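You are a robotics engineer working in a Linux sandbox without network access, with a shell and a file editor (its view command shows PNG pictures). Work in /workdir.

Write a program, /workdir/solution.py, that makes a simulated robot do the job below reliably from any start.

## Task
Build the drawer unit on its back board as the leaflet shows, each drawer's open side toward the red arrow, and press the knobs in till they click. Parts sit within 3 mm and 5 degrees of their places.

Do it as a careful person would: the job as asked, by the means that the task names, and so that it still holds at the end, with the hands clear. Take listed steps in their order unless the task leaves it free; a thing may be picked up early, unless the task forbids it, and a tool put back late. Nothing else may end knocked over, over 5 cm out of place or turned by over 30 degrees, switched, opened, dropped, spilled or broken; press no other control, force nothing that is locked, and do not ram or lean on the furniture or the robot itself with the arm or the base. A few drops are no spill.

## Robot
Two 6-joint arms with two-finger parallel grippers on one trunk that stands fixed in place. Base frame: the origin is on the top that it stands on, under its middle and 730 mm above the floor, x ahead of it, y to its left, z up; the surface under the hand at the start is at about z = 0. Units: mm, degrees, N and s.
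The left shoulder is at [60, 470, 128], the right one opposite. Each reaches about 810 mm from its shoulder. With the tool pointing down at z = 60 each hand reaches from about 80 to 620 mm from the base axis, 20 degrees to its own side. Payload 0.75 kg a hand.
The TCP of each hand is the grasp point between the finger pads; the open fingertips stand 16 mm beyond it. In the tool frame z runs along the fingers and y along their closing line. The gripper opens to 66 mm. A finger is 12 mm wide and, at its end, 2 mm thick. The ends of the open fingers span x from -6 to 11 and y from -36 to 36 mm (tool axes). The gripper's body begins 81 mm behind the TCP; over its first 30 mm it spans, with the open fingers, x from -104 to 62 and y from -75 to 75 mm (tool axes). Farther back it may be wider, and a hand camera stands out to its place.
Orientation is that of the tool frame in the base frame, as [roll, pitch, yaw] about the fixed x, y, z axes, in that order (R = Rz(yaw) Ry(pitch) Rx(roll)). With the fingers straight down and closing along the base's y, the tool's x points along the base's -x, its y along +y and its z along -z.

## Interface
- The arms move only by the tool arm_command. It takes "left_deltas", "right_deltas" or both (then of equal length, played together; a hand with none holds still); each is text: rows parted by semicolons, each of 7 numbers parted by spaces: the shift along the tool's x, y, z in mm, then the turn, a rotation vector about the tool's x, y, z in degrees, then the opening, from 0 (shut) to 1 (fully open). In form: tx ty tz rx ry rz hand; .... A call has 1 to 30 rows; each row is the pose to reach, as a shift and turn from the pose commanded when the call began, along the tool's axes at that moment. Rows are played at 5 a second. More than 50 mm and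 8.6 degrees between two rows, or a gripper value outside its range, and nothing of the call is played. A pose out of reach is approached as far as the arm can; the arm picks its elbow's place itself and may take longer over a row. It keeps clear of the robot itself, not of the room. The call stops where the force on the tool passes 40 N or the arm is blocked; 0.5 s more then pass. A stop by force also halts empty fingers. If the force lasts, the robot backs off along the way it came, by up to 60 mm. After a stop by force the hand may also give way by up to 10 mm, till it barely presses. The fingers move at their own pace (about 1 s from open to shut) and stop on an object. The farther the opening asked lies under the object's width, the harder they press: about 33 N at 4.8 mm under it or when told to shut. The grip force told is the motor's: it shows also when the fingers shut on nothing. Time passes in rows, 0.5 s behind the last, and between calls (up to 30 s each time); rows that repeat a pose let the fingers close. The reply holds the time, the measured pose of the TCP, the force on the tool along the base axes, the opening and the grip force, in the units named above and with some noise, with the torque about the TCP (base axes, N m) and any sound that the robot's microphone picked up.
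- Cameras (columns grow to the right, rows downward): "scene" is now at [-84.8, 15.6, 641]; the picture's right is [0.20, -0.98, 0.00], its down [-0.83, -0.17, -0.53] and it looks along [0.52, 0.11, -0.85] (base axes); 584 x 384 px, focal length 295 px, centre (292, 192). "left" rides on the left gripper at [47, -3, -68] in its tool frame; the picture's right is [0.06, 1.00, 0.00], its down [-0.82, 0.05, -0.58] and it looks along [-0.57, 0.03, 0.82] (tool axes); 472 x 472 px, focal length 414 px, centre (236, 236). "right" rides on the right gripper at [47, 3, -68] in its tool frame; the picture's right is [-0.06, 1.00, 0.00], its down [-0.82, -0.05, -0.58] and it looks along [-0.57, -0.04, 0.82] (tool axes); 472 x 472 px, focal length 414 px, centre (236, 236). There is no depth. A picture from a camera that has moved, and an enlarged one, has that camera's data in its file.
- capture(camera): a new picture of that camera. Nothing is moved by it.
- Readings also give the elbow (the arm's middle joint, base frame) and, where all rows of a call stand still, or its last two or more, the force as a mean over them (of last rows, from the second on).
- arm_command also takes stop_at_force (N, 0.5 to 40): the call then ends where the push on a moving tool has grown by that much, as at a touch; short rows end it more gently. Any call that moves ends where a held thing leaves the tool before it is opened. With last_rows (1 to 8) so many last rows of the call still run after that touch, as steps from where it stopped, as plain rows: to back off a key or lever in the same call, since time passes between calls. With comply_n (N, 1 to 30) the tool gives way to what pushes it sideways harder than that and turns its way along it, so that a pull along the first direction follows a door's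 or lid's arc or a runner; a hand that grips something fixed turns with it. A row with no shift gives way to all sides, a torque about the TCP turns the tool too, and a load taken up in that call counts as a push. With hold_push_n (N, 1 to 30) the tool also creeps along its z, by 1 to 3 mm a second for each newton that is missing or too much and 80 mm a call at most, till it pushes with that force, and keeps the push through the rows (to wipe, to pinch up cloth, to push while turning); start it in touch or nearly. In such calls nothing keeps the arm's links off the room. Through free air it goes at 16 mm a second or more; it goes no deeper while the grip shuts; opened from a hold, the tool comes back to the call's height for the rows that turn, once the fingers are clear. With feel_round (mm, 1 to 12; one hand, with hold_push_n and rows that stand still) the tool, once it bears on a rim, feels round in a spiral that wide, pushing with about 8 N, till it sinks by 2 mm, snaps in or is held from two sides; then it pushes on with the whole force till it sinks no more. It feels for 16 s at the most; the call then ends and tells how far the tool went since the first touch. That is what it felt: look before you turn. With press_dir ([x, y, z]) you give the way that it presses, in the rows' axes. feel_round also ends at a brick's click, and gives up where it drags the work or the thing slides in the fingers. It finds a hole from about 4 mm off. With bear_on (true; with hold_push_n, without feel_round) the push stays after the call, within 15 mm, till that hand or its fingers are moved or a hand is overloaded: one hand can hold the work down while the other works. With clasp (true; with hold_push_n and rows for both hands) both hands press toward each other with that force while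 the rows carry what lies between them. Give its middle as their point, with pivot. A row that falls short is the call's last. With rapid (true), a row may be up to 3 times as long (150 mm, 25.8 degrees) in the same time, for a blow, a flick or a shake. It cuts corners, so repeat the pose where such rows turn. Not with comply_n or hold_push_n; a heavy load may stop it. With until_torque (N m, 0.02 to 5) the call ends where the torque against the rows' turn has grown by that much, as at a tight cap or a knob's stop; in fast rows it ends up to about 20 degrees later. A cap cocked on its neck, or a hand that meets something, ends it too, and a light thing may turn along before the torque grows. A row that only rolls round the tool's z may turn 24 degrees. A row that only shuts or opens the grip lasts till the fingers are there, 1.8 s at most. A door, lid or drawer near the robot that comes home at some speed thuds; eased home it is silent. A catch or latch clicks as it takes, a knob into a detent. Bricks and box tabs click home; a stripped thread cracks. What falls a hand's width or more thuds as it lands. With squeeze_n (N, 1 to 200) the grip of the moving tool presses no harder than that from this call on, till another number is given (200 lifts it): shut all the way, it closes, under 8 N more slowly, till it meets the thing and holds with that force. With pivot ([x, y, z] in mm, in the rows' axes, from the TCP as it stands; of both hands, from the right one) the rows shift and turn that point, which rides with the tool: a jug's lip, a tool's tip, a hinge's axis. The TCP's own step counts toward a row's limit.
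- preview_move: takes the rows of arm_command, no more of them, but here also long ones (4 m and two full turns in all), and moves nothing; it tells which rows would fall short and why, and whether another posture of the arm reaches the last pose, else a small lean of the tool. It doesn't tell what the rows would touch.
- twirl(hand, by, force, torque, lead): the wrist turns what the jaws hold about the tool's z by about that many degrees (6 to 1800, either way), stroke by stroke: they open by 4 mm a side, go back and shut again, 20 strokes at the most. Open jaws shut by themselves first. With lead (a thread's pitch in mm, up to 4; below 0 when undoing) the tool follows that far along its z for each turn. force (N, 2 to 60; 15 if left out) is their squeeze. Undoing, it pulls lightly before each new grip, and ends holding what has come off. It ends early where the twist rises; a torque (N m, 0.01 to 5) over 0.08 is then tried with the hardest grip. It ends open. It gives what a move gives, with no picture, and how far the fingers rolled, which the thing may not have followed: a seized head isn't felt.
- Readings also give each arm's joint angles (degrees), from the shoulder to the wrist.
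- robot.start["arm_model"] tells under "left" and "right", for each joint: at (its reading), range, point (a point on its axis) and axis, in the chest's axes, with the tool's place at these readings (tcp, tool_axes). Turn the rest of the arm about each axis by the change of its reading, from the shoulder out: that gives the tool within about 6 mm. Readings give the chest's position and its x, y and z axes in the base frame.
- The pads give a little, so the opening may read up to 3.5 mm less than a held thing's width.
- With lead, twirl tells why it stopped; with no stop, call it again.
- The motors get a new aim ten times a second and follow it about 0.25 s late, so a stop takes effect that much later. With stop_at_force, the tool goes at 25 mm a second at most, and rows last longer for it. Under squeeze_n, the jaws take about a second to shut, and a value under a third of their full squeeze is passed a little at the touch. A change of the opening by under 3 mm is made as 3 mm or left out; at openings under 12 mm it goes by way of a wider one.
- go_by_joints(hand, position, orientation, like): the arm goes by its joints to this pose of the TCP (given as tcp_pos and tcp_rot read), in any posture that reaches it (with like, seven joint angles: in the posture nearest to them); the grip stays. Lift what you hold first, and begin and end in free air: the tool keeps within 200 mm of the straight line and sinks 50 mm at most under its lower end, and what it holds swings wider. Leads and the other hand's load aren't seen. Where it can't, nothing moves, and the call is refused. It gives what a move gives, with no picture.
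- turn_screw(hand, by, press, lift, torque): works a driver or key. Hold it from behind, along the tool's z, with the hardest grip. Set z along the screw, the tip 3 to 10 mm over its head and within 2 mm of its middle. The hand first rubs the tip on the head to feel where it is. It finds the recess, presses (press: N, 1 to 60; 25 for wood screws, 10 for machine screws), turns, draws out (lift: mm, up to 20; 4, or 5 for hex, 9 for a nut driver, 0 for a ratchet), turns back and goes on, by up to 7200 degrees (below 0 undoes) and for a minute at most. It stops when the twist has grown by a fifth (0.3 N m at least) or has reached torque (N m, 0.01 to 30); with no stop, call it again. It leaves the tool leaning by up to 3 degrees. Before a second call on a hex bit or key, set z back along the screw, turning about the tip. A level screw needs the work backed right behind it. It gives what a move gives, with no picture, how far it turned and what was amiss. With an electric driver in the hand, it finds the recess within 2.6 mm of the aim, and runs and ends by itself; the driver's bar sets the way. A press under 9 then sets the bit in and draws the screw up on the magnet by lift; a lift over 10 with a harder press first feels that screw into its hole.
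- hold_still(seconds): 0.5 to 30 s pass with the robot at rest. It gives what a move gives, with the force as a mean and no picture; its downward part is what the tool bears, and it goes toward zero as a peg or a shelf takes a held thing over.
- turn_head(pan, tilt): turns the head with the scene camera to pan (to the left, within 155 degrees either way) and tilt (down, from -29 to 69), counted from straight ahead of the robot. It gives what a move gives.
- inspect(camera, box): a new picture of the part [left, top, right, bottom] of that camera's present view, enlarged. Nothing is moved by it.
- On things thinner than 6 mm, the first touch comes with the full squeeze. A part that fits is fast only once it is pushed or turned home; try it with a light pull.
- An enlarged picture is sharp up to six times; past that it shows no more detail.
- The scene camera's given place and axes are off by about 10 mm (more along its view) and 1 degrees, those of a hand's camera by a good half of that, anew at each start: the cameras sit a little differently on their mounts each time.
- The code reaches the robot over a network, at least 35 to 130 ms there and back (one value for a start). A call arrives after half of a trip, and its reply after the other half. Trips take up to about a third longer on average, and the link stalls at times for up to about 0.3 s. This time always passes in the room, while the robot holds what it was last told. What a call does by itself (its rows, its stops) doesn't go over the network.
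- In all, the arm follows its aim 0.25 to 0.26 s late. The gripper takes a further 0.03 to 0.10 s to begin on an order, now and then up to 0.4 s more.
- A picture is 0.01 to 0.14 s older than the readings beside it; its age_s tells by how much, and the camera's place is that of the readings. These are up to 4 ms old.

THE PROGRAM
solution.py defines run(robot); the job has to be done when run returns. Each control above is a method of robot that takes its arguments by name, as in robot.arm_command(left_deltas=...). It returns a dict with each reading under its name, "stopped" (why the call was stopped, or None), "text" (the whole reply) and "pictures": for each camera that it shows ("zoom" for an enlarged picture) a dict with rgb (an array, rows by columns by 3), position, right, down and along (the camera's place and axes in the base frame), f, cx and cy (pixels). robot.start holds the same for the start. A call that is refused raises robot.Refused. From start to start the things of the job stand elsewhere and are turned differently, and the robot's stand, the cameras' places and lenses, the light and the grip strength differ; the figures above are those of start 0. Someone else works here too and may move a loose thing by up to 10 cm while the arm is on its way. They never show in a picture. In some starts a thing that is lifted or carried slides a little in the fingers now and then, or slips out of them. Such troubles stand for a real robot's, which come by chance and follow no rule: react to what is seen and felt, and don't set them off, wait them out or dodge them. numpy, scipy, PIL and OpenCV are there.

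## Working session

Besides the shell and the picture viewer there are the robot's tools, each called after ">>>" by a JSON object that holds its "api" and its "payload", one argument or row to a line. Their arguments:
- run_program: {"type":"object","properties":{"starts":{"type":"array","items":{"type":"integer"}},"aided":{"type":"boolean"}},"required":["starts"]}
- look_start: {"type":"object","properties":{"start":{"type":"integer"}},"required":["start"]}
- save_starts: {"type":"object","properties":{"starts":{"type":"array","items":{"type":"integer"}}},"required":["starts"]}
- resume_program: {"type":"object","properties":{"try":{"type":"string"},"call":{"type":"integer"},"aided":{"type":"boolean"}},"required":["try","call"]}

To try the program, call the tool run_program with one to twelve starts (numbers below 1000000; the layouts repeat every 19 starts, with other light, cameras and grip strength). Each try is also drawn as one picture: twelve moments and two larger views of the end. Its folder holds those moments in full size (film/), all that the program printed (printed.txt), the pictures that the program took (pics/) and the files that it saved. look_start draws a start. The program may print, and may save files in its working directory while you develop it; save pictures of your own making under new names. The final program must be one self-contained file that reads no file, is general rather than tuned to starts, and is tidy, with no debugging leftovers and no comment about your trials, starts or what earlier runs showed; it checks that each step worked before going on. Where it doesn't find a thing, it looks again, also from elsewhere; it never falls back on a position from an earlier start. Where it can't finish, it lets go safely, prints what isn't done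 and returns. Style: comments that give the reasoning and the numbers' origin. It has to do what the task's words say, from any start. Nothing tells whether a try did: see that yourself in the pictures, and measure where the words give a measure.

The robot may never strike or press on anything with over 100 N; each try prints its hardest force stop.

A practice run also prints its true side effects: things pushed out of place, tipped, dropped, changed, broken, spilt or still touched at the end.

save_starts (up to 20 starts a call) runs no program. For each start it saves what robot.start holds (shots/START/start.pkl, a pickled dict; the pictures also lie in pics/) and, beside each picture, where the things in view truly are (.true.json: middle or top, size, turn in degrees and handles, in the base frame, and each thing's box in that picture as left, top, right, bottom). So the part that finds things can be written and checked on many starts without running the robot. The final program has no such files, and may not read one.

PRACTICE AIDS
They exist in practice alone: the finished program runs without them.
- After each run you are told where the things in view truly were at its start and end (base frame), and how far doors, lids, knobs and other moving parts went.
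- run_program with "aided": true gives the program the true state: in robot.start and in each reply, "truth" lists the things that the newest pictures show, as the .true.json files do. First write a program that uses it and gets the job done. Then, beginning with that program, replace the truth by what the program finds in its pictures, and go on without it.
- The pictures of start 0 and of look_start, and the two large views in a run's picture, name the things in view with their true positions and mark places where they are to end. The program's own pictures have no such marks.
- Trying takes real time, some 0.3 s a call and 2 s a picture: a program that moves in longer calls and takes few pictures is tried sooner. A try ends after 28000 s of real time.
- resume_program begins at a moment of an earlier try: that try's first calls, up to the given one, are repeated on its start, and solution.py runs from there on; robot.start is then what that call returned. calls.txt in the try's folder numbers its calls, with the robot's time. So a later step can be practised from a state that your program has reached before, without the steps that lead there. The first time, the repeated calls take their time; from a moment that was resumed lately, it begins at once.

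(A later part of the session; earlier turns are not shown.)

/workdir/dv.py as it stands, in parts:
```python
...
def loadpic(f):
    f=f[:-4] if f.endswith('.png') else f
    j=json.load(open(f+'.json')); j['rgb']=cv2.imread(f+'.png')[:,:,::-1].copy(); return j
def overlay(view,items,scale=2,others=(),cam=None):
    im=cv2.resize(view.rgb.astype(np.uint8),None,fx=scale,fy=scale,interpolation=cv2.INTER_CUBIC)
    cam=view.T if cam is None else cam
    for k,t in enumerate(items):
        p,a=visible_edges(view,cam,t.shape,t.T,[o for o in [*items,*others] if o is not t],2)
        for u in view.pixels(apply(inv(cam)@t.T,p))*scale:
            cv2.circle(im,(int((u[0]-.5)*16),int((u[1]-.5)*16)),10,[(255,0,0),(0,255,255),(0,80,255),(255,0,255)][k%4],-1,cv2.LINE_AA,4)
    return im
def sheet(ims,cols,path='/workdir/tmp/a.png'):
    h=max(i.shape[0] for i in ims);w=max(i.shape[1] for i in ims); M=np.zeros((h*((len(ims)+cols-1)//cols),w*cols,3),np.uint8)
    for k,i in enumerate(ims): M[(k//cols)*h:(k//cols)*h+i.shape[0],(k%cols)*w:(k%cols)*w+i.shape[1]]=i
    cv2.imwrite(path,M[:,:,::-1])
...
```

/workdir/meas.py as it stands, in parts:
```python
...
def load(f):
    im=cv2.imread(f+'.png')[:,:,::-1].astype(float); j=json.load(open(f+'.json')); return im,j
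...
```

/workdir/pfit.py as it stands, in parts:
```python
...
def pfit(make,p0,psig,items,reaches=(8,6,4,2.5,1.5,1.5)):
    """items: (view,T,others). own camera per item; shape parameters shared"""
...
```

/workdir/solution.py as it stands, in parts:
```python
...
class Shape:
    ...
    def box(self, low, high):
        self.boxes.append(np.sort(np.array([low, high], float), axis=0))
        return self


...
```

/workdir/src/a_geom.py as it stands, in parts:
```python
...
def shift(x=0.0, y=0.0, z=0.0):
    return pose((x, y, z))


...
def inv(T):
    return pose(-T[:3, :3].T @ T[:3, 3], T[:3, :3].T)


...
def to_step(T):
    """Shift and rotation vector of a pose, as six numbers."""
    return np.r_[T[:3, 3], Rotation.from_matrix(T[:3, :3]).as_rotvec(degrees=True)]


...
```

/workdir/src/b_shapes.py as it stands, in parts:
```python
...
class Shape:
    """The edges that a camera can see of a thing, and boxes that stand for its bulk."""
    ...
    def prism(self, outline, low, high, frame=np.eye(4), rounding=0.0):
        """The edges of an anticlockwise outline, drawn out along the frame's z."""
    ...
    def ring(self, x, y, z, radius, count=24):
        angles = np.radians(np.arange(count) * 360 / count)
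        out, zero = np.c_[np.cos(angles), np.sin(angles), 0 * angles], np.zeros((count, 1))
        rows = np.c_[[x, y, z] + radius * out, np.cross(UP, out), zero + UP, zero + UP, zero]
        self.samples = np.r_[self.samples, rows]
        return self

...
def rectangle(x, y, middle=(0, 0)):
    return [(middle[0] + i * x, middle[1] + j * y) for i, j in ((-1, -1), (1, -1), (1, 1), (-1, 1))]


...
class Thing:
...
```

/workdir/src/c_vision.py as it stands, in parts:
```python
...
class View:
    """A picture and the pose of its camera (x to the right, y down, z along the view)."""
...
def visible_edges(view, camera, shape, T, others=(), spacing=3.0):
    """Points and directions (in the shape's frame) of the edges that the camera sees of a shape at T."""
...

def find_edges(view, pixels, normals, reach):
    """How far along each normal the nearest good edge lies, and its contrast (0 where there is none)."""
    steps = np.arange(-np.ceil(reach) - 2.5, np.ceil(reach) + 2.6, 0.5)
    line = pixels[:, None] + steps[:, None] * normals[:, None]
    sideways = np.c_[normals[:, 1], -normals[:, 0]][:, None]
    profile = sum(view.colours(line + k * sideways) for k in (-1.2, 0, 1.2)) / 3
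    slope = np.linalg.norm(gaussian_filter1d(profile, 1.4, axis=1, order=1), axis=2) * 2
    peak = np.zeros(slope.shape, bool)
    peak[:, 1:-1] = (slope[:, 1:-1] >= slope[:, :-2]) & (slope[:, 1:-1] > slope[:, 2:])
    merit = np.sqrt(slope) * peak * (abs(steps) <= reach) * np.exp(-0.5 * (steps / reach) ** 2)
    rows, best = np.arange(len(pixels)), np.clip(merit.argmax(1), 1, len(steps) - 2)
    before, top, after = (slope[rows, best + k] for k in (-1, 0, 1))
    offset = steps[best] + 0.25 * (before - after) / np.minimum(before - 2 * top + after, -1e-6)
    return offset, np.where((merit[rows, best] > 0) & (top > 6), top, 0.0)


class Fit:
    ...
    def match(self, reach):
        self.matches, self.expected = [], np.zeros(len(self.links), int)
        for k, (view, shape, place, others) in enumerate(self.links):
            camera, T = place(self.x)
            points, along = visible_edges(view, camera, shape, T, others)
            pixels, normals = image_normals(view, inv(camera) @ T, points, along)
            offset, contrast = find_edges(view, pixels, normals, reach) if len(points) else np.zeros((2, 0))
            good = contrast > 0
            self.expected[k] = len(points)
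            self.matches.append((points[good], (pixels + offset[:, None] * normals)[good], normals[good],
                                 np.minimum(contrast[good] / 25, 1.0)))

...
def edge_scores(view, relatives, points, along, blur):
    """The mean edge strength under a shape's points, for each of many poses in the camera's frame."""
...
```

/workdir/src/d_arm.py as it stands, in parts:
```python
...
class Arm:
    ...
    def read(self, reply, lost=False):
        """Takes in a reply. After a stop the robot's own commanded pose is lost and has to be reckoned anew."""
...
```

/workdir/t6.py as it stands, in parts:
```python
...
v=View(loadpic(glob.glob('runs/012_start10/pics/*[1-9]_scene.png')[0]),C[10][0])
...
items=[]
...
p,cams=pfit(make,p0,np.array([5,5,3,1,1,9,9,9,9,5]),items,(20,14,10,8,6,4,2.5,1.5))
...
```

```bash
cd /workdir && cat devrec.py build.sh dv.py exp_m.py exp1.py rp.sh; ls runs; ls runs/012_start0 runs/012_start0/pics
```

```text
# ---- development only
import pickle, time, os, traceback
np.set_printoptions(suppress=True, linewidth=170, precision=2)
class Rec:
    def __init__(s, robot):
        s.r = robot; s.start = robot.start; s.Refused = robot.Refused; s.log = []; s.n = 0; s.t = robot.start.get('t', 0); s.truth = robot.start.get('truth')
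    def __getattr__(s, name):
        f = getattr(s.__dict__['r'], name)
        def g(**k):
            s.n += 1
            r = f(**k); s.t = r.get('t', s.t)
            if r.get('truth'): s.truth = r['truth']
            s.log.append((s.n, name, k, {a: b for a, b in r.items() if a != 'pictures'}))
            return r
        return g
    def save(s): pickle.dump(s.log, open('calls.pkl', 'wb')); pickle.dump(dict(s.start), open('start.pkl', 'wb'))
def truth_things(robot):
    t = robot.truth
    if isinstance(t, dict): t = t.get('things', t.get('scene'))
    return t
import sys, types
def _register():
    if __name__ not in sys.modules or not hasattr(sys.modules[__name__], 'Rig'):
        m = types.ModuleType(__name__); m.__dict__.update(globals()); sys.modules[__name__] = m
def checkpoint(robot, name, state):
    _register(); names = {id(v): k for k, v in globals().items() if isinstance(v, Shape)}
    class P(pickle.Pickler):
        def persistent_id(s, o):
            if isinstance(o, Rec): return 'robot'
            return names.get(id(o))
        def reducer_override(s, o):
            if isinstance(o, View):
                d = dict(o.__dict__); d['maps'] = {}; d['rgb'] = d['rgb'].astype(np.uint8)
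                return (_mkview, (d,))
            return NotImplemented
    with open('ck_%03d_%s.pkl' % (robot.n + getattr(robot, 'n0', 0) if False else robot.n, name), 'wb') as f: P(f).dump(state)
    print('checkpoint', name, 'after call', robot.n, 't', robot.t)
def _mkview(d):
    v = View.__new__(View); v.__dict__.update(d); v.rgb = v.rgb.astype(np.float32); return v
def restore(robot, path):
    class U(pickle.Unpickler):
        def persistent_load(s, k): return robot if k == 'robot' else globals()[k]
        def find_class(s, m, n): return globals()[n] if n in globals() and not m.startswith(('numpy', 'builtins', 'scipy')) else super().find_class(m, n)
    robot.n = int(os.path.basename(path).split('_')[1])
    return U(open(path, 'rb')).load()
def run(robot):
    robot = Rec(robot); t0 = time.time()
    try: go(robot)
    except Exception: print(traceback.format_exc())
    robot.save(); print('real %.0f sim %.0f calls %d' % (time.time() - t0, robot.t, robot.n))
#!/bin/bash
# build.sh [exp.py]: with an argument, a development build
cd /workdir
if [ -n "$1" ]; then cat src/[a-y]_*.py devrec.py "$1" > solution.py; else cat src/[a-z]_*.py > solution.py; fi
python3 -m py_compile solution.py && wc -l solution.py
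# offline helpers
import glob,pickle,json,sys,time
for f in sorted(glob.glob('/workdir/src/[a-y]_*.py')): exec(compile(open(f).read(),f,'exec'))
np.set_printoptions(suppress=True,linewidth=170,precision=2)
def loadpic(f):
    f=f[:-4] if f.endswith('.png') else f
    j=json.load(open(f+'.json')); j['rgb']=cv2.imread(f+'.png')[:,:,::-1].copy(); return j
def overlay(view,items,scale=2,others=(),cam=None):
    im=cv2.resize(view.rgb.astype(np.uint8),None,fx=scale,fy=scale,interpolation=cv2.INTER_CUBIC)
    cam=view.T if cam is None else cam
    for k,t in enumerate(items):
        p,a=visible_edges(view,cam,t.shape,t.T,[o for o in [*items,*others] if o is not t],2)
        for u in view.pixels(apply(inv(cam)@t.T,p))*scale:
            cv2.circle(im,(int((u[0]-.5)*16),int((u[1]-.5)*16)),10,[(255,0,0),(0,255,255),(0,80,255),(255,0,255)][k%4],-1,cv2.LINE_AA,4)
    return im
def sheet(ims,cols,path='/workdir/tmp/a.png'):
    h=max(i.shape[0] for i in ims);w=max(i.shape[1] for i in ims); M=np.zeros((h*((len(ims)+cols-1)//cols),w*cols,3),np.uint8)
    for k,i in enumerate(ims): M[(k//cols)*h:(k//cols)*h+i.shape[0],(k%cols)*w:(k%cols)*w+i.shape[1]]=i
    cv2.imwrite(path,M[:,:,::-1])
class Replay:
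    """Gives back the replies of a run, whatever is asked."""
    class Refused(Exception): pass
    def __init__(s,folder):
        s.folder=folder; s.log=pickle.load(open(folder+'/calls.pkl','rb')); s.k=0
        n=int(folder.rstrip('/').split('start')[-1])
        if os.path.exists(folder+'/start.pkl'): s.start=pickle.load(open(folder+'/start.pkl','rb'))
        else: s.start=pickle.load(open(f'/workdir/shots/{n}/start.pkl','rb'))
        s.files=sorted(f for f in glob.glob(folder+'/pics/*.png') if '/000_' not in f); s.p=0
    def __getattr__(s,name):
        def g(**k):
            n,nm,kk,r=s.log[s.k]; s.k+=1; assert nm==name,(n,nm,name)
            r=dict(r)
            if name in('capture','inspect'):
                r['pictures']={kk['camera'] if name=='capture' else 'zoom':loadpic(s.files[s.p])}; s.p+=1
            return r
        return g
import os
def measure(rig,L,board,others=(),quiet=False):
    held=L.held
    hv=rig.hand_view(L); tool=L.tool
    pts=apply(tool@held.T,[[x,0,z] for x in(-90,90) for z in(-15,83)])
    sv=rig.scene_view(np.r_[pts,apply(board.T,[[x,y,0] for x in(-115,115) for y in(-80,105)])])
    hand=Thing('hand',hand_shape(L.opening),tool); ht=Thing('h',held.shape,tool@held.T)
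    T=lambda x: tool@from_step(x[3:9]); H=lambda x:T(x)@held.T@shift(z=75)@from_step(x[9:15])@shift(z=-75); U=lambda x: board.T@flat(*x[:3])
    links=[(hv,held.shape,lambda x:(T(x)@L.mount,H(x)),[hand]),(hv,board.shape,lambda x:(T(x)@L.mount,U(x)),[hand,ht]),
           (sv,held.shape,lambda x:(sv.T,H(x)),[hand]),(sv,board.shape,lambda x:(sv.T,U(x)),[hand,ht])]
    f=Fit(links,[1,1,.4]+[1,1,1,.25,.25,.25]+[2,.5,2,.7,1.5,.7],(10,8,6,4,2.5,1.5))
    if not quiet: print('  measure',f.hits,f.expected,'u',f.x[:3],'e',f.x[3:9],'h',f.x[9:])
    board.T=U(f.x); held.T=inv(T(f.x))@H(f.x); L.trim=T(f.x)@inv(tool)@L.trim
def go(robot):
    rig,board,rack,s=restore(robot,'/workdir/runs/009_start0/ck_022_hover.pkl'); L=rig.left
    for a in rig.arms: a.trim=np.eye(4); a.guesses=20
    tg=lambda:board.T@flat(s*SIDE_X,0,s*90,-8)
    tool=lambda T:T@inv(L.held.T)
    off=lambda:to_step(inv(tg())@L.tool@L.held.T)
    rng=np.random.default_rng(0)
    for k in range(8):
        sx,sy=(1,-1)[k%2],-1
        V=np.array([sx*71,sy*6,0.])
        def at(E,dx,dy,z,roll,pitch,F=(0,0,0),rows=3):
            P=tg()@E@shift(*(V+[sx*dx,sy*dy,8+z]))@turn(y=sx*pitch)@turn(x=-sy*roll)@shift(*-V)
            return tool(P),tg()[:3,:3]@(np.array(F)*[sx,sy,1]),apply(P,V),rows
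        rig.move(L,at(np.eye(4),-5,-4.5,7,12,4)[0])
        measure(rig,L,board)
        e=rng.normal(size=6)*[.7,.7,.7,.2,.2,.2]; E=from_step(e); t=robot.t
        steps=[at(E,-5,-4.5,5,12,4,rows=1),at(E,-5,-4,-1.5,12,4,(0,0,-1)),at(E,-4,0,-3,10,4,(0,2,-2)),at(E,-3,0,-4,0,4,(0,2,-2),5),at(E,0,0,-4,0,3.5,(2,2,-2)),
               at(E,0,0,-5,0,0,(2,1,-2),5),at(E,0,0,-8,0,0,(1,0,-3)),at(E,0,0,-8,0,0,(0,0,-3),2)]
        rig.send(L,L.aims(L.pressing_path(steps),False))
        print(e,'->',off(),L.force,round(robot.t-t,1))
        rig.move(L,shift(z=18)@L.tool,pace=.2,settle=False)
    measure(rig,L,board)
#!/bin/bash
# list non-start pictures of a run
ls $1/pics/*.png | grep -v /000_
002_start0
003_start0
004_start0
005_start0
006_start0
007_start1
008_start0
008_start3
008_start8
009_start0
009_start3
010_start0
011_start0
012_start0
012_start1
012_start10
012_start12
012_start14
012_start16
012_start2
012_start4
012_start6
012_start7
013_start7
runs/012_start0:
calls.pkl
calls.txt
film
film.png
pics
printed.txt
solution.py
start.pkl
truth.pkl

runs/012_start0/pics:
000_left.json
000_left.png
000_right.json
000_right.png
000_scene.json
000_scene.png
003_scene.json
003_scene.png
004_zoom.json
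004_zoom.png
005_zoom.json
005_zoom.png
006_zoom.json
006_zoom.png
007_zoom.json
007_zoom.png
008_zoom.json
008_zoom.png
010_right.json
010_right.png
013_right.json
013_right.png
015_right.json
015_right.png
```

View /workdir/start0/pics/000_scene.png

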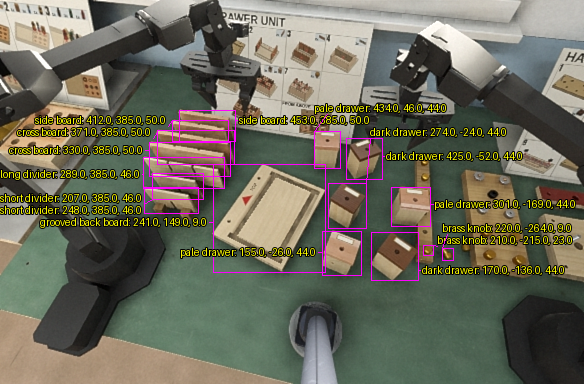

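```bash
cd /workdir && cat > t.py <<'E'
from dv import *
ims=[]
for s in (0,10,12,14):
    p=loadpic(f'runs/012_start{s}/pics/003_scene'); ims.append(cv2.resize(p['rgb'],None,fx=1.4,fy=1.4,interpolation=cv2.INTER_CUBIC))
sheet(ims,2)
for f in sorted(glob.glob('runs/012_start0/pics/*.json')):
    j=json.load(open(f)); print(f[-14:],cv2.imread(f[:-5]+'.png').shape,round(j['f']),j['cx'],j['cy'])
t=pickle.load(open('runs/012_start0/truth.pkl','rb')); print(type(t)); print(t if not isinstance(t,list) else t[:3])
E
python3 t.py | cut -c1-1500; cat srv1.py
```

```text
/000_left.json (472, 472, 3) 414 236.0 236.0
000_right.json (472, 472, 3) 414 236.0 236.0
000_scene.json (384, 584, 3) 295 292.0 192.0
003_scene.json (384, 584, 3) 295 292.0 192.0
/004_zoom.json (384, 584, 3) 968 329.7 541.5
/005_zoom.json (384, 584, 3) 544 182.2 142.2
/006_zoom.json (384, 584, 3) 654 -64.1 111.0
/007_zoom.json (384, 584, 3) 913 652.8 294.2
/008_zoom.json (384, 584, 3) 864 381.4 126.0
010_right.json (472, 472, 3) 414 236.0 236.0
013_right.json (472, 472, 3) 414 236.0 236.0
015_right.json (472, 472, 3) 414 236.0 236.0
<class 'list'>
[{'name': 'grooved back board', 'centre': [241.0, 149.0, 9.0], 'size': [230.0, 185.0, 18.0], 'yaw': -15.0, 'tilt': 0, 'foot_top_z': [0.0, 18.0]}, {'name': 'short divider', 'centre': [207.0, 385.0, 46.0], 'size': [109.0, 6.0, 75.0], 'yaw': -90.0, 'tilt': 0, 'foot_top_z': [8.0, 83.0]}, {'name': 'short divider', 'centre': [248.0, 385.0, 46.0], 'size': [109.0, 6.0, 75.0], 'yaw': -90.0, 'tilt': 0, 'foot_top_z': [8.0, 83.0]}]
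exec(open('srv0.py').read().split("if __name__")[0])
h='left';K=Kin(st['arm_model'][h])
log=pickle.load(open(f'runs/006_start0/log.pkl','rb')); q0,_,G0=meas(K,st,h); C=G0.copy(); C[:3,:3]=DOWN[:3,:3]; prev=G0
for e in log:
    if e[0]=='cmd' and h+'_deltas' in e[1]:
        d=from_step(np.array(e[1][h+'_deltas'].split(';')[-1].split(),float)[:6]); q,tau,G=meas(K,e[2],h)
        C=C@d
        extra=[l for l in e[2]['text'].split('\n') if not l.startswith(('left_','right_','t:','chest','head')) and 'allow' not in l]
        print(err(G,C).round(1),err(G,prev@d).round(1),len(e[1][h+'_deltas'].split(';')),extra); prev=G
```

View /workdir/tmp/a.png

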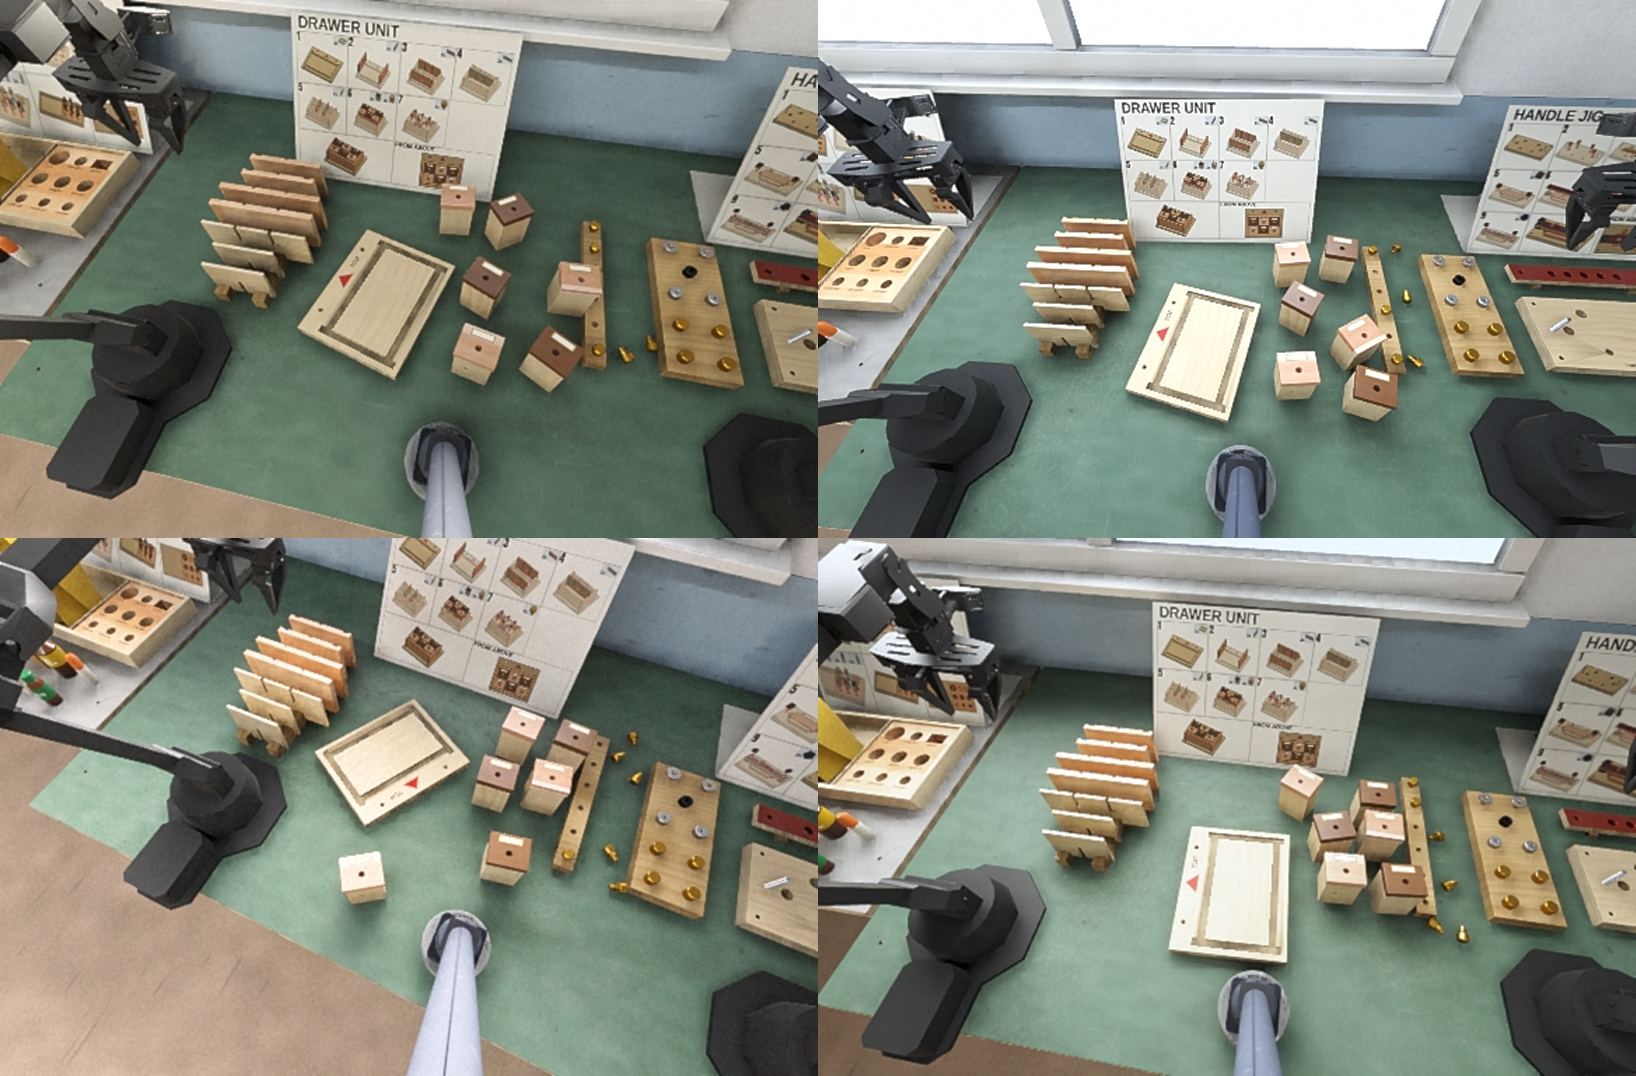

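```bash
cd /workdir && cat pfit.py; cat t6.py; python3 - <<'E'
import pickle
c=pickle.load(open('tmp/cams.pkl','rb')); print({k:(v[2],round(v[3],2)) for k,v in c.items()})
t=pickle.load(open('runs/012_start0/truth.pkl','rb'))
for x in t: print(x['name'],x['centre'],x['size'],x['yaw'],x['tilt'])
l=pickle.load(open('runs/012_start0/calls.pkl','rb')); print(l[0][3].keys()); print(l[0][3]['text'][:900])
E
```

```text
exec(open('dv.py').read())
def pfit(make,p0,psig,items,reaches=(8,6,4,2.5,1.5,1.5)):
    """items: (view,T,others). own camera per item; shape parameters shared"""
    p=np.array(p0,float); cams=[v.T for v,_,_ in items]
    for reach in reaches:
        S=make(p); dS=[(make(p+1e-4*e).samples[:,:3]-S.samples[:,:3])/1e-4 for e in np.eye(len(p))]
        data=[]
        for (v,T,oth),cam in zip(items,cams):
            pts,al=visible_edges(v,cam,S,T,oth)
            idx=np.linalg.norm(pts[:,None]-S.samples[None,:,:3],axis=2)+5*(1-abs(al@S.samples[:,3:6].T)); idx=idx.argmin(1)
            px,nm=image_normals(v,inv(cam)@T,pts,al); o,c=find_edges(v,px,nm,reach); g=c>0
            data.append((pts[g],np.array([d[idx[g]] for d in dS]),(px+o[:,None]*nm)[g],nm[g],len(pts)))
        def res(x):
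            dp=x[:len(p)]; out=[]
            for k,((v,T,_),cam,(pts,D,px,nm,_)) in enumerate(zip(items,cams,data)):
                C=cam@from_step(x[len(p)+6*k:][:6]); out.append(((v.pixels(apply(inv(C)@T,pts+np.tensordot(dp,D,1)))-px)*nm).sum(1))
            return np.concatenate(out+[(p+dp-p0)/psig*.3,x[len(p):]/30])
        r=least_squares(res,np.zeros(len(p)+6*len(items)),loss='cauchy',f_scale=max(.35,reach/4))
        p=p+r.x[:len(p)]; cams=[c@from_step(r.x[len(p)+6*k:][:6]) for k,c in enumerate(cams)]
    print('inliers',(abs(r.fun)<.6).mean().round(2),[len(d[0]) for d in data],[d[4] for d in data])
    print('err',np.sqrt(np.diag(np.linalg.inv(r.jac.T@r.jac)))[:len(p)])
    return p,cams
exec(open('pfit.py').read())
C=pickle.load(open('tmp/cams.pkl','rb'))
v=View(loadpic(glob.glob('runs/012_start10/pics/*[1-9]_scene.png')[0]),C[10][0])
P=lambda x,y:np.array([x*1.011/3+150,y*1.011/3])
BL,BR=v.on_level(P(232,512),0),v.on_level(P(598,515),0); print(BL,BR,np.linalg.norm(BL-BR))
e=unit(BL-BR)
for b,t in((BL,P(184,211)),(BR,P(628,211))):
    r=v.on_level(t,0)-v.T[:3,3]; print(v.T[:3,3]+r*((b-v.T[:3,3])@e)/(r@e))
b=v.on_level(P(925,533),0); r=v.on_level(P(1020,223),0)-v.T[:3,3]; print('right',b,v.T[:3,3]+r*(b-v.T[:3,3])[1]/r[1],v.on_level(P(1287,550),0))
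print([v.on_level(P(*p),24) for p in[(835,541),(945,543),(1052,792),(910,790)]])
def make(p):
    x0,x1,w,h,r,j0,j1,ja,jb,jh=p; S=Shape().prism([(x0,-w),(x1,-w),(x1,w),(x0,w)],0,h,rounding=.6).box([x0,-w,0],[x1,w,h])
    for k in range(6): S.ring(-125+50*k,0,h,r)
    return S.prism([(j0,jb),(j1,jb),(j1,ja),(j0,ja)],0,jh,rounding=.6).box([j0,jb,0],[j1,ja,jh])
p0=[-143,143,15,18,5,-145,115,-100,-200,24]
items=[]
for n in (0,1,6,16,10):
    T=shift(335,C[n][2]-600,0)
    v=View(loadpic(sorted(glob.glob(f'runs/012_start{n}/pics/*zoom.png'))[2]),C[n][0]); items.append((v,T,()))
    for f in sorted(glob.glob(f'runs/012_start{n}/pics/*right.png'))[1:3]:
        v=View(loadpic(f)); v.T=aim_view(v,[Thing('',make(p0),T)],40,rolls=(-6,-4,-2,0,2,4,6)); items.append((v,T,[Thing('',hand_shape(66),v.T@inv(Arm('right',pickle.load(open('shots/0/start.pkl','rb'))).mount))]))
p,cams=pfit(make,p0,np.array([5,5,3,1,1,9,9,9,9,5]),items,(20,14,10,8,6,4,2.5,1.5))
print(dict(zip('x0,x1,w,h,r,j0,j1,ja,jb,jh'.split(','),p.round(2).tolist())))
print([to_step(inv(i[0].T)@c) for i,c in list(zip(items,cams))[::3]])
sheet([overlay(v,[Thing('d',make(p),T)],1,cam=c,others=o) for (v,T,o),c in zip(items,cams)][:6],3)
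{0: (385.0, np.float64(0.96)), 1: (385.0, np.float64(0.94)), 2: (335.0, np.float64(0.94)), 4: (335.0, np.float64(0.96)), 6: (335.0, np.float64(0.93)), 7: (385.0, np.float64(0.93)), 10: (335.0, np.float64(0.93)), 12: (485.0, np.float64(0.94)), 14: (335.0, np.float64(0.97)), 16: (285.0, np.float64(0.94))}
grooved back board [241.0, 149.0, 9.0] [230.0, 185.0, 18.0] -15.0 0
short divider [207.0, 385.0, 46.0] [109.0, 6.0, 75.0] -90.0 0
short divider [248.0, 385.0, 46.0] [109.0, 6.0, 75.0] -90.0 0
long divider [289.0, 385.0, 46.0] [193.0, 6.0, 75.0] -90.0 0
cross board [330.0, 385.0, 50.0] [193.0, 12.0, 83.0] -90.0 0
cross board [371.0, 385.0, 50.0] [193.0, 12.0, 83.0] -90.0 0
side board [412.0, 385.0, 50.0] [142.0, 12.0, 83.0] -90.0 0
side board [453.0, 385.0, 50.0] [142.0, 12.0, 83.0] -90.0 0
pale drawer [155.0, -26.0, 44.0] [61.0, 51.0, 88.0] -102.0 0
dark drawer [170.0, -136.0, 44.0] [61.0, 51.0, 88.0] -119.0 0
pale drawer [301.0, -169.0, 44.0] [61.0, 51.0, 88.0] -86.0 0
dark drawer [274.0, -24.0, 44.0] [61.0, 51.0, 88.0] -114.0 0
pale drawer [434.0, 46.0, 44.0] [61.0, 51.0, 88.0] -83.0 0
dark drawer [425.0, -52.0, 44.0] [61.0, 51.0, 88.0] -55.0 0
brass knob [210.0, -215.0, 23.0] [18.0, 18.0, 26.0] 90.0 0
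brass knob [220.0, -264.0, 9.0] [18.0, 18.0, 26.0] 30.0 90
dict_keys(['stopped', 'text', 't', 'left_tcp_pos', 'left_tcp_rot', 'left_contact_force', 'left_torque', 'left_grip_width', 'left_finger_force', 'left_joint angles', 'left_elbow', 'right_tcp_pos', 'right_tcp_rot', 'right_contact_force', 'right_torque', 'right_grip_width', 'right_finger_force', 'right_joint angles', 'right_elbow', "left joints allow a turn about the tool's z of", 'chest position', 'chest axes', 'head pan, tilt', 'truth'])
t: 2.0
left_tcp_pos: [298.2, 470.2, 260.2]
left_tcp_rot: [179.9, -0.3, 180.0]
left_contact_force: [10.0, 0.2, 4.4]
left_torque: [0.1, -0.28, -0.01]
left_grip_width: 66.0
left_finger_force: 0.0
left_joint angles: [0.1, -22.4, 0.0, 106.3, -0.1, 96.4, 0.0]
left_elbow: [1.0, 469.9, 428.0]
right_tcp_pos: [343.1, -86.6, 214.0]
right_tcp_rot: [-179.5, -0.5, -179.9]
right_contact_force: [-1.1, -1.6, -0.7]
right_torque: [-0.08, -0.05, 0.0]
right_grip_width: 66.0
right_finger_force: 0.0
right_joint angles: [53.5, 25.2, 0.0, 57.3, 0.1, 98.3, 53.4]
right_elbow: [167.8, -324.0, 374.0]
left joints allow a turn about the tool's z of: [170.0, -170.0]
chest position: [-0.0, -0.1, 128.0]
chest axes: [[1.0, 0.0, 0.0], [0.0, 1.0, 0.0], [0.0, 0.0, 1.0]]
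head pan, tilt: [11.7, 58.1]
```

```bash
cd /workdir && cat > t.py <<'E'
from dv import *
ims=[loadpic(f'runs/012_start{s}/pics/{n}')['rgb'] for s,n in ((10,'006_zoom'),(10,'004_zoom'),(12,'006_zoom'),(12,'007_zoom'))]
sheet(ims,2)
E
python3 t.py
```

```text
(no output)
```

View /workdir/tmp/a.png

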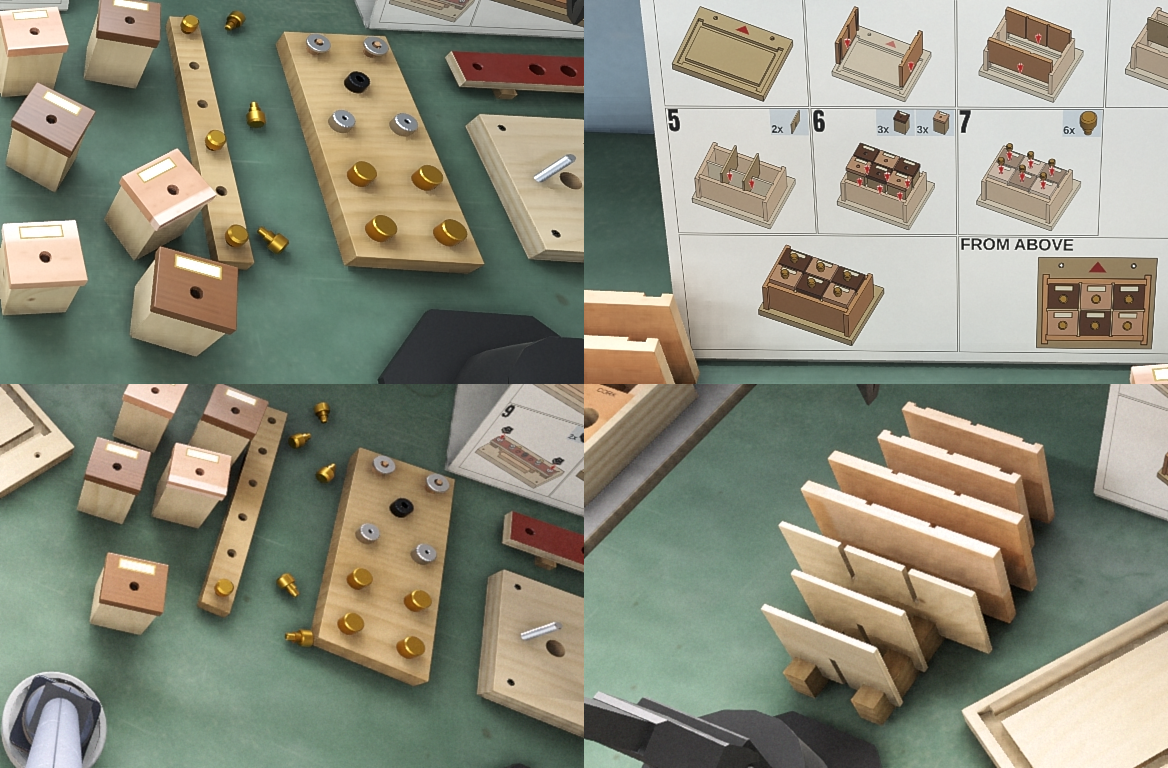

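```bash
cd /workdir && python3 - <<'E'
s=open('src/c_vision.py').read()
s=s.replace('''    steps = np.arange(-np.ceil(reach) - 2.5''','''    if not len(pixels):
        return np.zeros((2, 0))
    steps = np.arange(-np.ceil(reach) - 2.5''')
s=s.replace("find_edges(view, pixels, normals, reach) if len(points) else np.zeros((2, 0))","find_edges(view, pixels, normals, reach)")
open('src/c_vision.py','w').write(s)
E
cat > t.py <<'E'
exec(open('pfit.py').read())
C=pickle.load(open('tmp/cams.pkl','rb'))
def make(p):
    x0,x1,w,h,r,j0,j1,ja,jb,jh=p; S=Shape().prism([(x0,-w),(x1,-w),(x1,w),(x0,w)],0,h,rounding=.6).box([x0,-w,0],[x1,w,h])
    for k in range(6): S.ring(-125+50*k,0,h,r)
    return S.prism([(j0,jb),(j1,jb),(j1,ja),(j0,ja)],0,jh,rounding=.6).box([j0,jb,0],[j1,ja,jh])
p0=[-143,143,13,18,5,-145,115,-100,-210,18]
ims=[]
for n in (0,1,6,16,10,12):
    T=shift(335,C[n][2]-600,0)
    v=View(loadpic(sorted(glob.glob(f'runs/012_start{n}/pics/*zoom.png'))[2]),C[n][0]); items=[(v,T,())]
    p,cams=pfit(make,p0,np.array([5,5,3,.3,1,9,9,9,9,3]),items,(20,14,10,8,6,4,2.5,1.5))
    print(n,p,to_step(inv(v.T)@cams[0]))
    ims.append(overlay(v,[Thing('d',make(p),T)],1,cam=cams[0]))
sheet(ims,3)
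E
python3 t.py | grep -v -e inliers -e err
```

```text
0 [-143.31  133.28   15.3     0.1    -4.89 -149.63  100.24  -91.36 -193.39   21.21] [17.12 12.71 47.13 -0.11 -0.14  0.11]
1 [-141.52  142.95   12.36    0.33    5.   -139.58  103.21  -95.08 -206.99   21.55] [21.12 12.31 42.29  0.22 -0.47  0.12]
6 [-135.41  155.1    16.09    0.29    5.01 -132.99  120.19  -94.97 -202.     22.49] [ 3.65 -0.28 17.83 -0.03 -0.28  0.13]
16 [-149.91  148.31   15.45   -1.82   -2.74 -141.74  111.62  -93.47 -200.61   22.58] [ 2.34  5.52 12.05 -0.19 -0.26  0.21]
10 [-144.    144.74   15.96    1.06    5.22 -141.24  110.42  -94.2  -200.17   22.42] [ 8.69  9.59 14.58  0.08 -0.51  0.29]
12 [-136.75  155.17   15.83   -2.36    5.01 -146.12  126.48  -98.68 -213.46   22.17] [ 5.95 -0.03 14.26 -0.06 -0.29  0.14]
```

View /workdir/tmp/a.png

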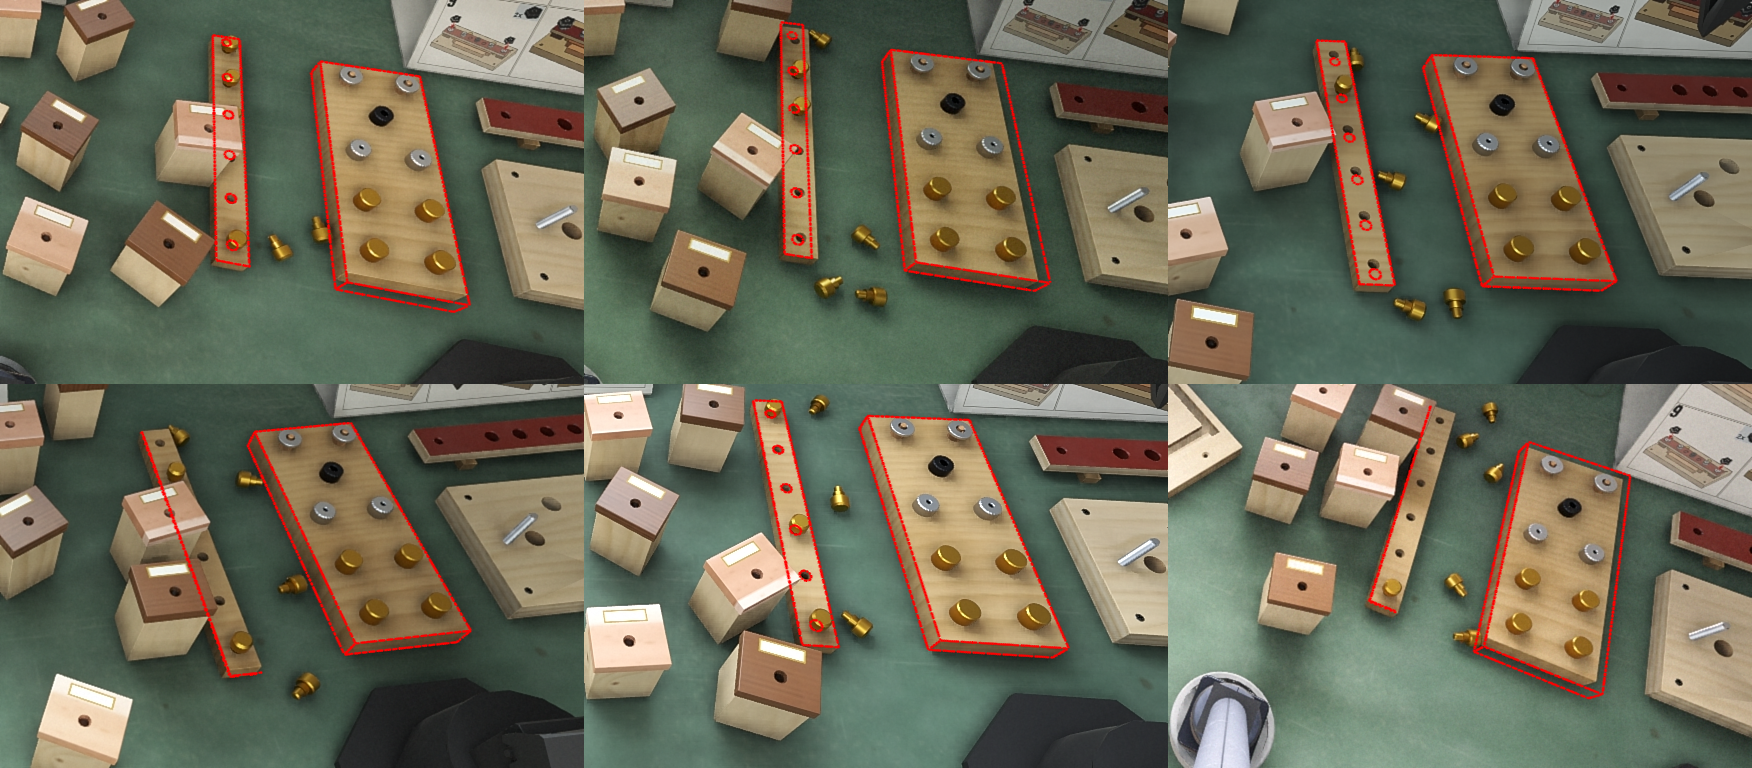

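```bash
cd /workdir && cat > t.py <<'E'
exec(open('pfit.py').read().replace("x[len(p):]/30","x[len(p):]*30").replace("/psig*.3","/psig*.1"))
C=pickle.load(open('tmp/cams.pkl','rb'))
def strip(p):
    x,y,l,w,h,r=p; S=Shape().prism(rectangle(l,w,(x,y)),0,h,rounding=.6).box([x-l,y-w,0],[x+l,y+w,h])
    for k in range(6): S.ring(x-125+50*k,y,h,r)
    return S
def jig(p):
    x,y,l,w,h=p; return Shape().prism(rectangle(l,w,(x,y)),0,h,rounding=.6).box([x-l,y-w,0],[x+l,y+w,h])
ims=[]
for n in (0,1,2,4,6,7,16,10,12,14):
    T=shift(335,C[n][2]-600,0)
    v=View(loadpic(sorted(glob.glob(f'runs/012_start{n}/pics/*zoom.png'))[2]),C[n][0]); items=[(v,T,())]
    out=[]
    for make,p0,rr in((strip,[0,0,143,14,18,5],10),(jig,[-15,-150,125,52,18],40)):
        S=make(p0); pts,al=visible_edges(v,v.T,S,T,(),5)
        g=[(a,b) for a in np.arange(-rr,rr,2.) for b in np.arange(-rr,rr,2.)]
        sc=edge_scores(v,[inv(v.T)@T@shift(a,b) for a,b in g],pts,al,3.); p0=np.array(p0,float); p0[:2]+=g[sc.argmax()]
        p,cams=pfit(make,p0,np.array([5,5,5,5,3,1])[:len(p0)],items,(8,6,4,2.5,1.5)); out.append(p)
    print(n,*out)
    ims.append(overlay(v,[Thing('d',strip(out[0]),T),Thing('d',jig(out[1]),T)],1,cam=cams[0]))
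sheet(ims[:4],2)
E
python3 t.py | grep -v -e inliers -e err
```

```text
0 [  2.13  -1.7  141.25  12.33   0.35   5.  ] [  -9.49 -165.85  126.12   48.98   23.13]
1 [ -8.38 -15.44 145.7   16.43   0.46   5.21] [   0.57 -165.09  131.93   56.03   14.82]
2 [ 10.43  -7.66 149.18  16.35   0.46   3.84] [  -9.37 -160.29  125.9    55.13   22.97]
4 [ -5.6   -3.21 145.51  15.84   1.99   5.43] [   9.89 -176.39  135.03   57.3     0.22]
6 [-10.45 -16.57 145.41  16.27   1.26   5.32] [  -9.64 -164.2   122.99   55.7    16.86]
7 [ -6.3   -7.3  145.59  15.98   1.57   5.35] [  -9.45 -165.98  125.71   48.67   23.59]
16 [  4.33  -6.73 148.02  16.35   0.76   5.27] [  -9.8  -167.41  125.73   47.43   23.59]
10 [-10.28 -17.11 145.97  16.4    0.66   5.29] [   0.62 -176.03  126.06   57.31    0.37]
12 [  5.6    2.21 146.77  16.06   3.38   4.84] [   2.53 -170.49  126.21   56.94   -0.83]
14 [  9.37  -6.94 148.5   16.63   1.52   4.56] [   1.51 -176.56  125.22   56.87   -1.14]
```

```bash
cd /workdir && sed -i 's/\[0,0,143,14,18,5\],10/[0,0,143,13,18,5],10/; s/\[-15,-150,125,52,18\]/[-15,-150,125,49,24]/; s/(8,6,4,2.5,1.5)); out/(4,3,2,1.5,1.5)); out/; s/np.array(\[5,5,5,5,3,1\])\[:len(p0)\]/np.array([5,5,5,5,.05,1])[:len(p0)]/; s/pts,al,3.)/pts,al,2.)/; s/sheet(ims\[:4\],2)/sheet([cv2.resize(i[:,170:520],None,fx=1.5,fy=1.5) for i in ims[:3]],3)/' t.py && python3 t.py | grep -v -e inliers -e err
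```

```text
0 [  0.79  -2.89 145.94  13.39  15.76   3.47] [  -9.62 -165.87  126.07   48.95   23.21]
1 [ -8.34  -5.64 145.26  16.25   0.88   5.18] [  -3.07 -163.32  121.31   46.55   31.07]
2 [  0.83  -4.21 145.73  12.64  15.9    2.82] [  -0.45 -167.1   124.37   47.29   24.7 ]
4 [ -0.39  -3.5  144.87  12.42  17.89   3.99] [  -1.12 -166.43  123.87   47.13   26.03]
6 [ -8.37  -4.19 145.17  16.07   1.33   5.26] [  -9.98 -166.7   125.66   48.12   23.63]
7 [-11.69  -7.56 145.32  16.38   1.49   5.29] [  -9.63 -166.12  125.65   48.62   23.75]
16 [  1.04  -4.19 146.    12.66  15.3    3.93] [  -0.49 -166.92  124.58   47.01   24.62]
10 [ -0.07  -1.42 138.18  10.6   25.45   1.73] [  -0.55 -166.76  124.9    47.79   24.12]
12 [  7.4    1.51 147.94  16.35   1.16   4.84] [  -9.31 -155.13  125.8    50.79   23.  ]
14 [ -9.57  -4.94 145.26  16.1    1.14   5.05] [  -0.32 -166.49  124.02   47.46   25.48]
```

View /workdir/tmp/a.png

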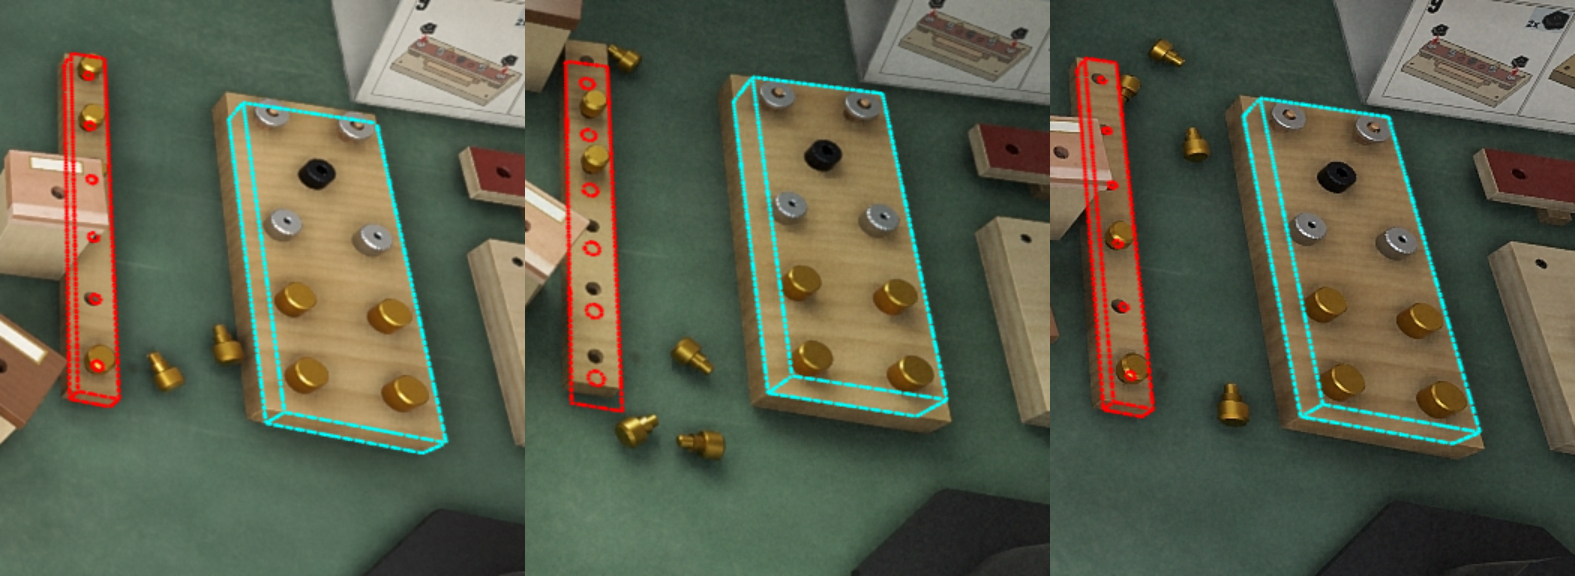

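```bash
cd /workdir && sed -i 's/\[0,0,143,13,18,5\],10/[0,0,145,15,18,5],10/; s/\[-15,-150,125,49,24\]/[-5,-160,130,53,18]/' t.py && python3 t.py | grep -v -e inliers -e err
```

```text
0 [  0.1    0.2  145.42  16.1   16.4    5.24] [  -5.48 -165.76  130.13   48.97   23.16]
1 [  0.25   0.2  145.28  16.08  16.81   5.08] [  -5.37 -165.81  130.13   49.15   23.58]
2 [ -2.16  -0.23 144.88  15.97  16.84   5.29] [  -5.1  -160.15  130.12   55.12   22.99]
4 [  0.01  -0.11 145.14  16.    17.13   5.28] [  -4.92 -159.27  130.19   54.01   23.  ]
6 [  0.11   0.17 145.18  16.08  16.96   5.21] [  -5.13 -158.66  130.18   53.91   22.93]
7 [ -0.41   2.16 145.03  15.94  17.02   5.29] [  -4.71 -156.83  130.25   51.89   23.03]
16 [  0.04   0.21 145.27  16.11  16.96   5.27] [  -6.93 -159.33  129.92   55.14   22.99]
10 [  0.16   0.21 145.17  16.08  16.68   5.25] [  -4.76 -156.27  130.23   51.63   22.87]
12 [  6.95   1.3  147.14  16.12   3.12   4.79] [  -5.64 -163.64  129.87   50.55   23.89]
14 [  0.29  -0.19 145.21  16.12  17.14   4.99] [  -4.38 -157.39  130.37   52.36   22.88]
```

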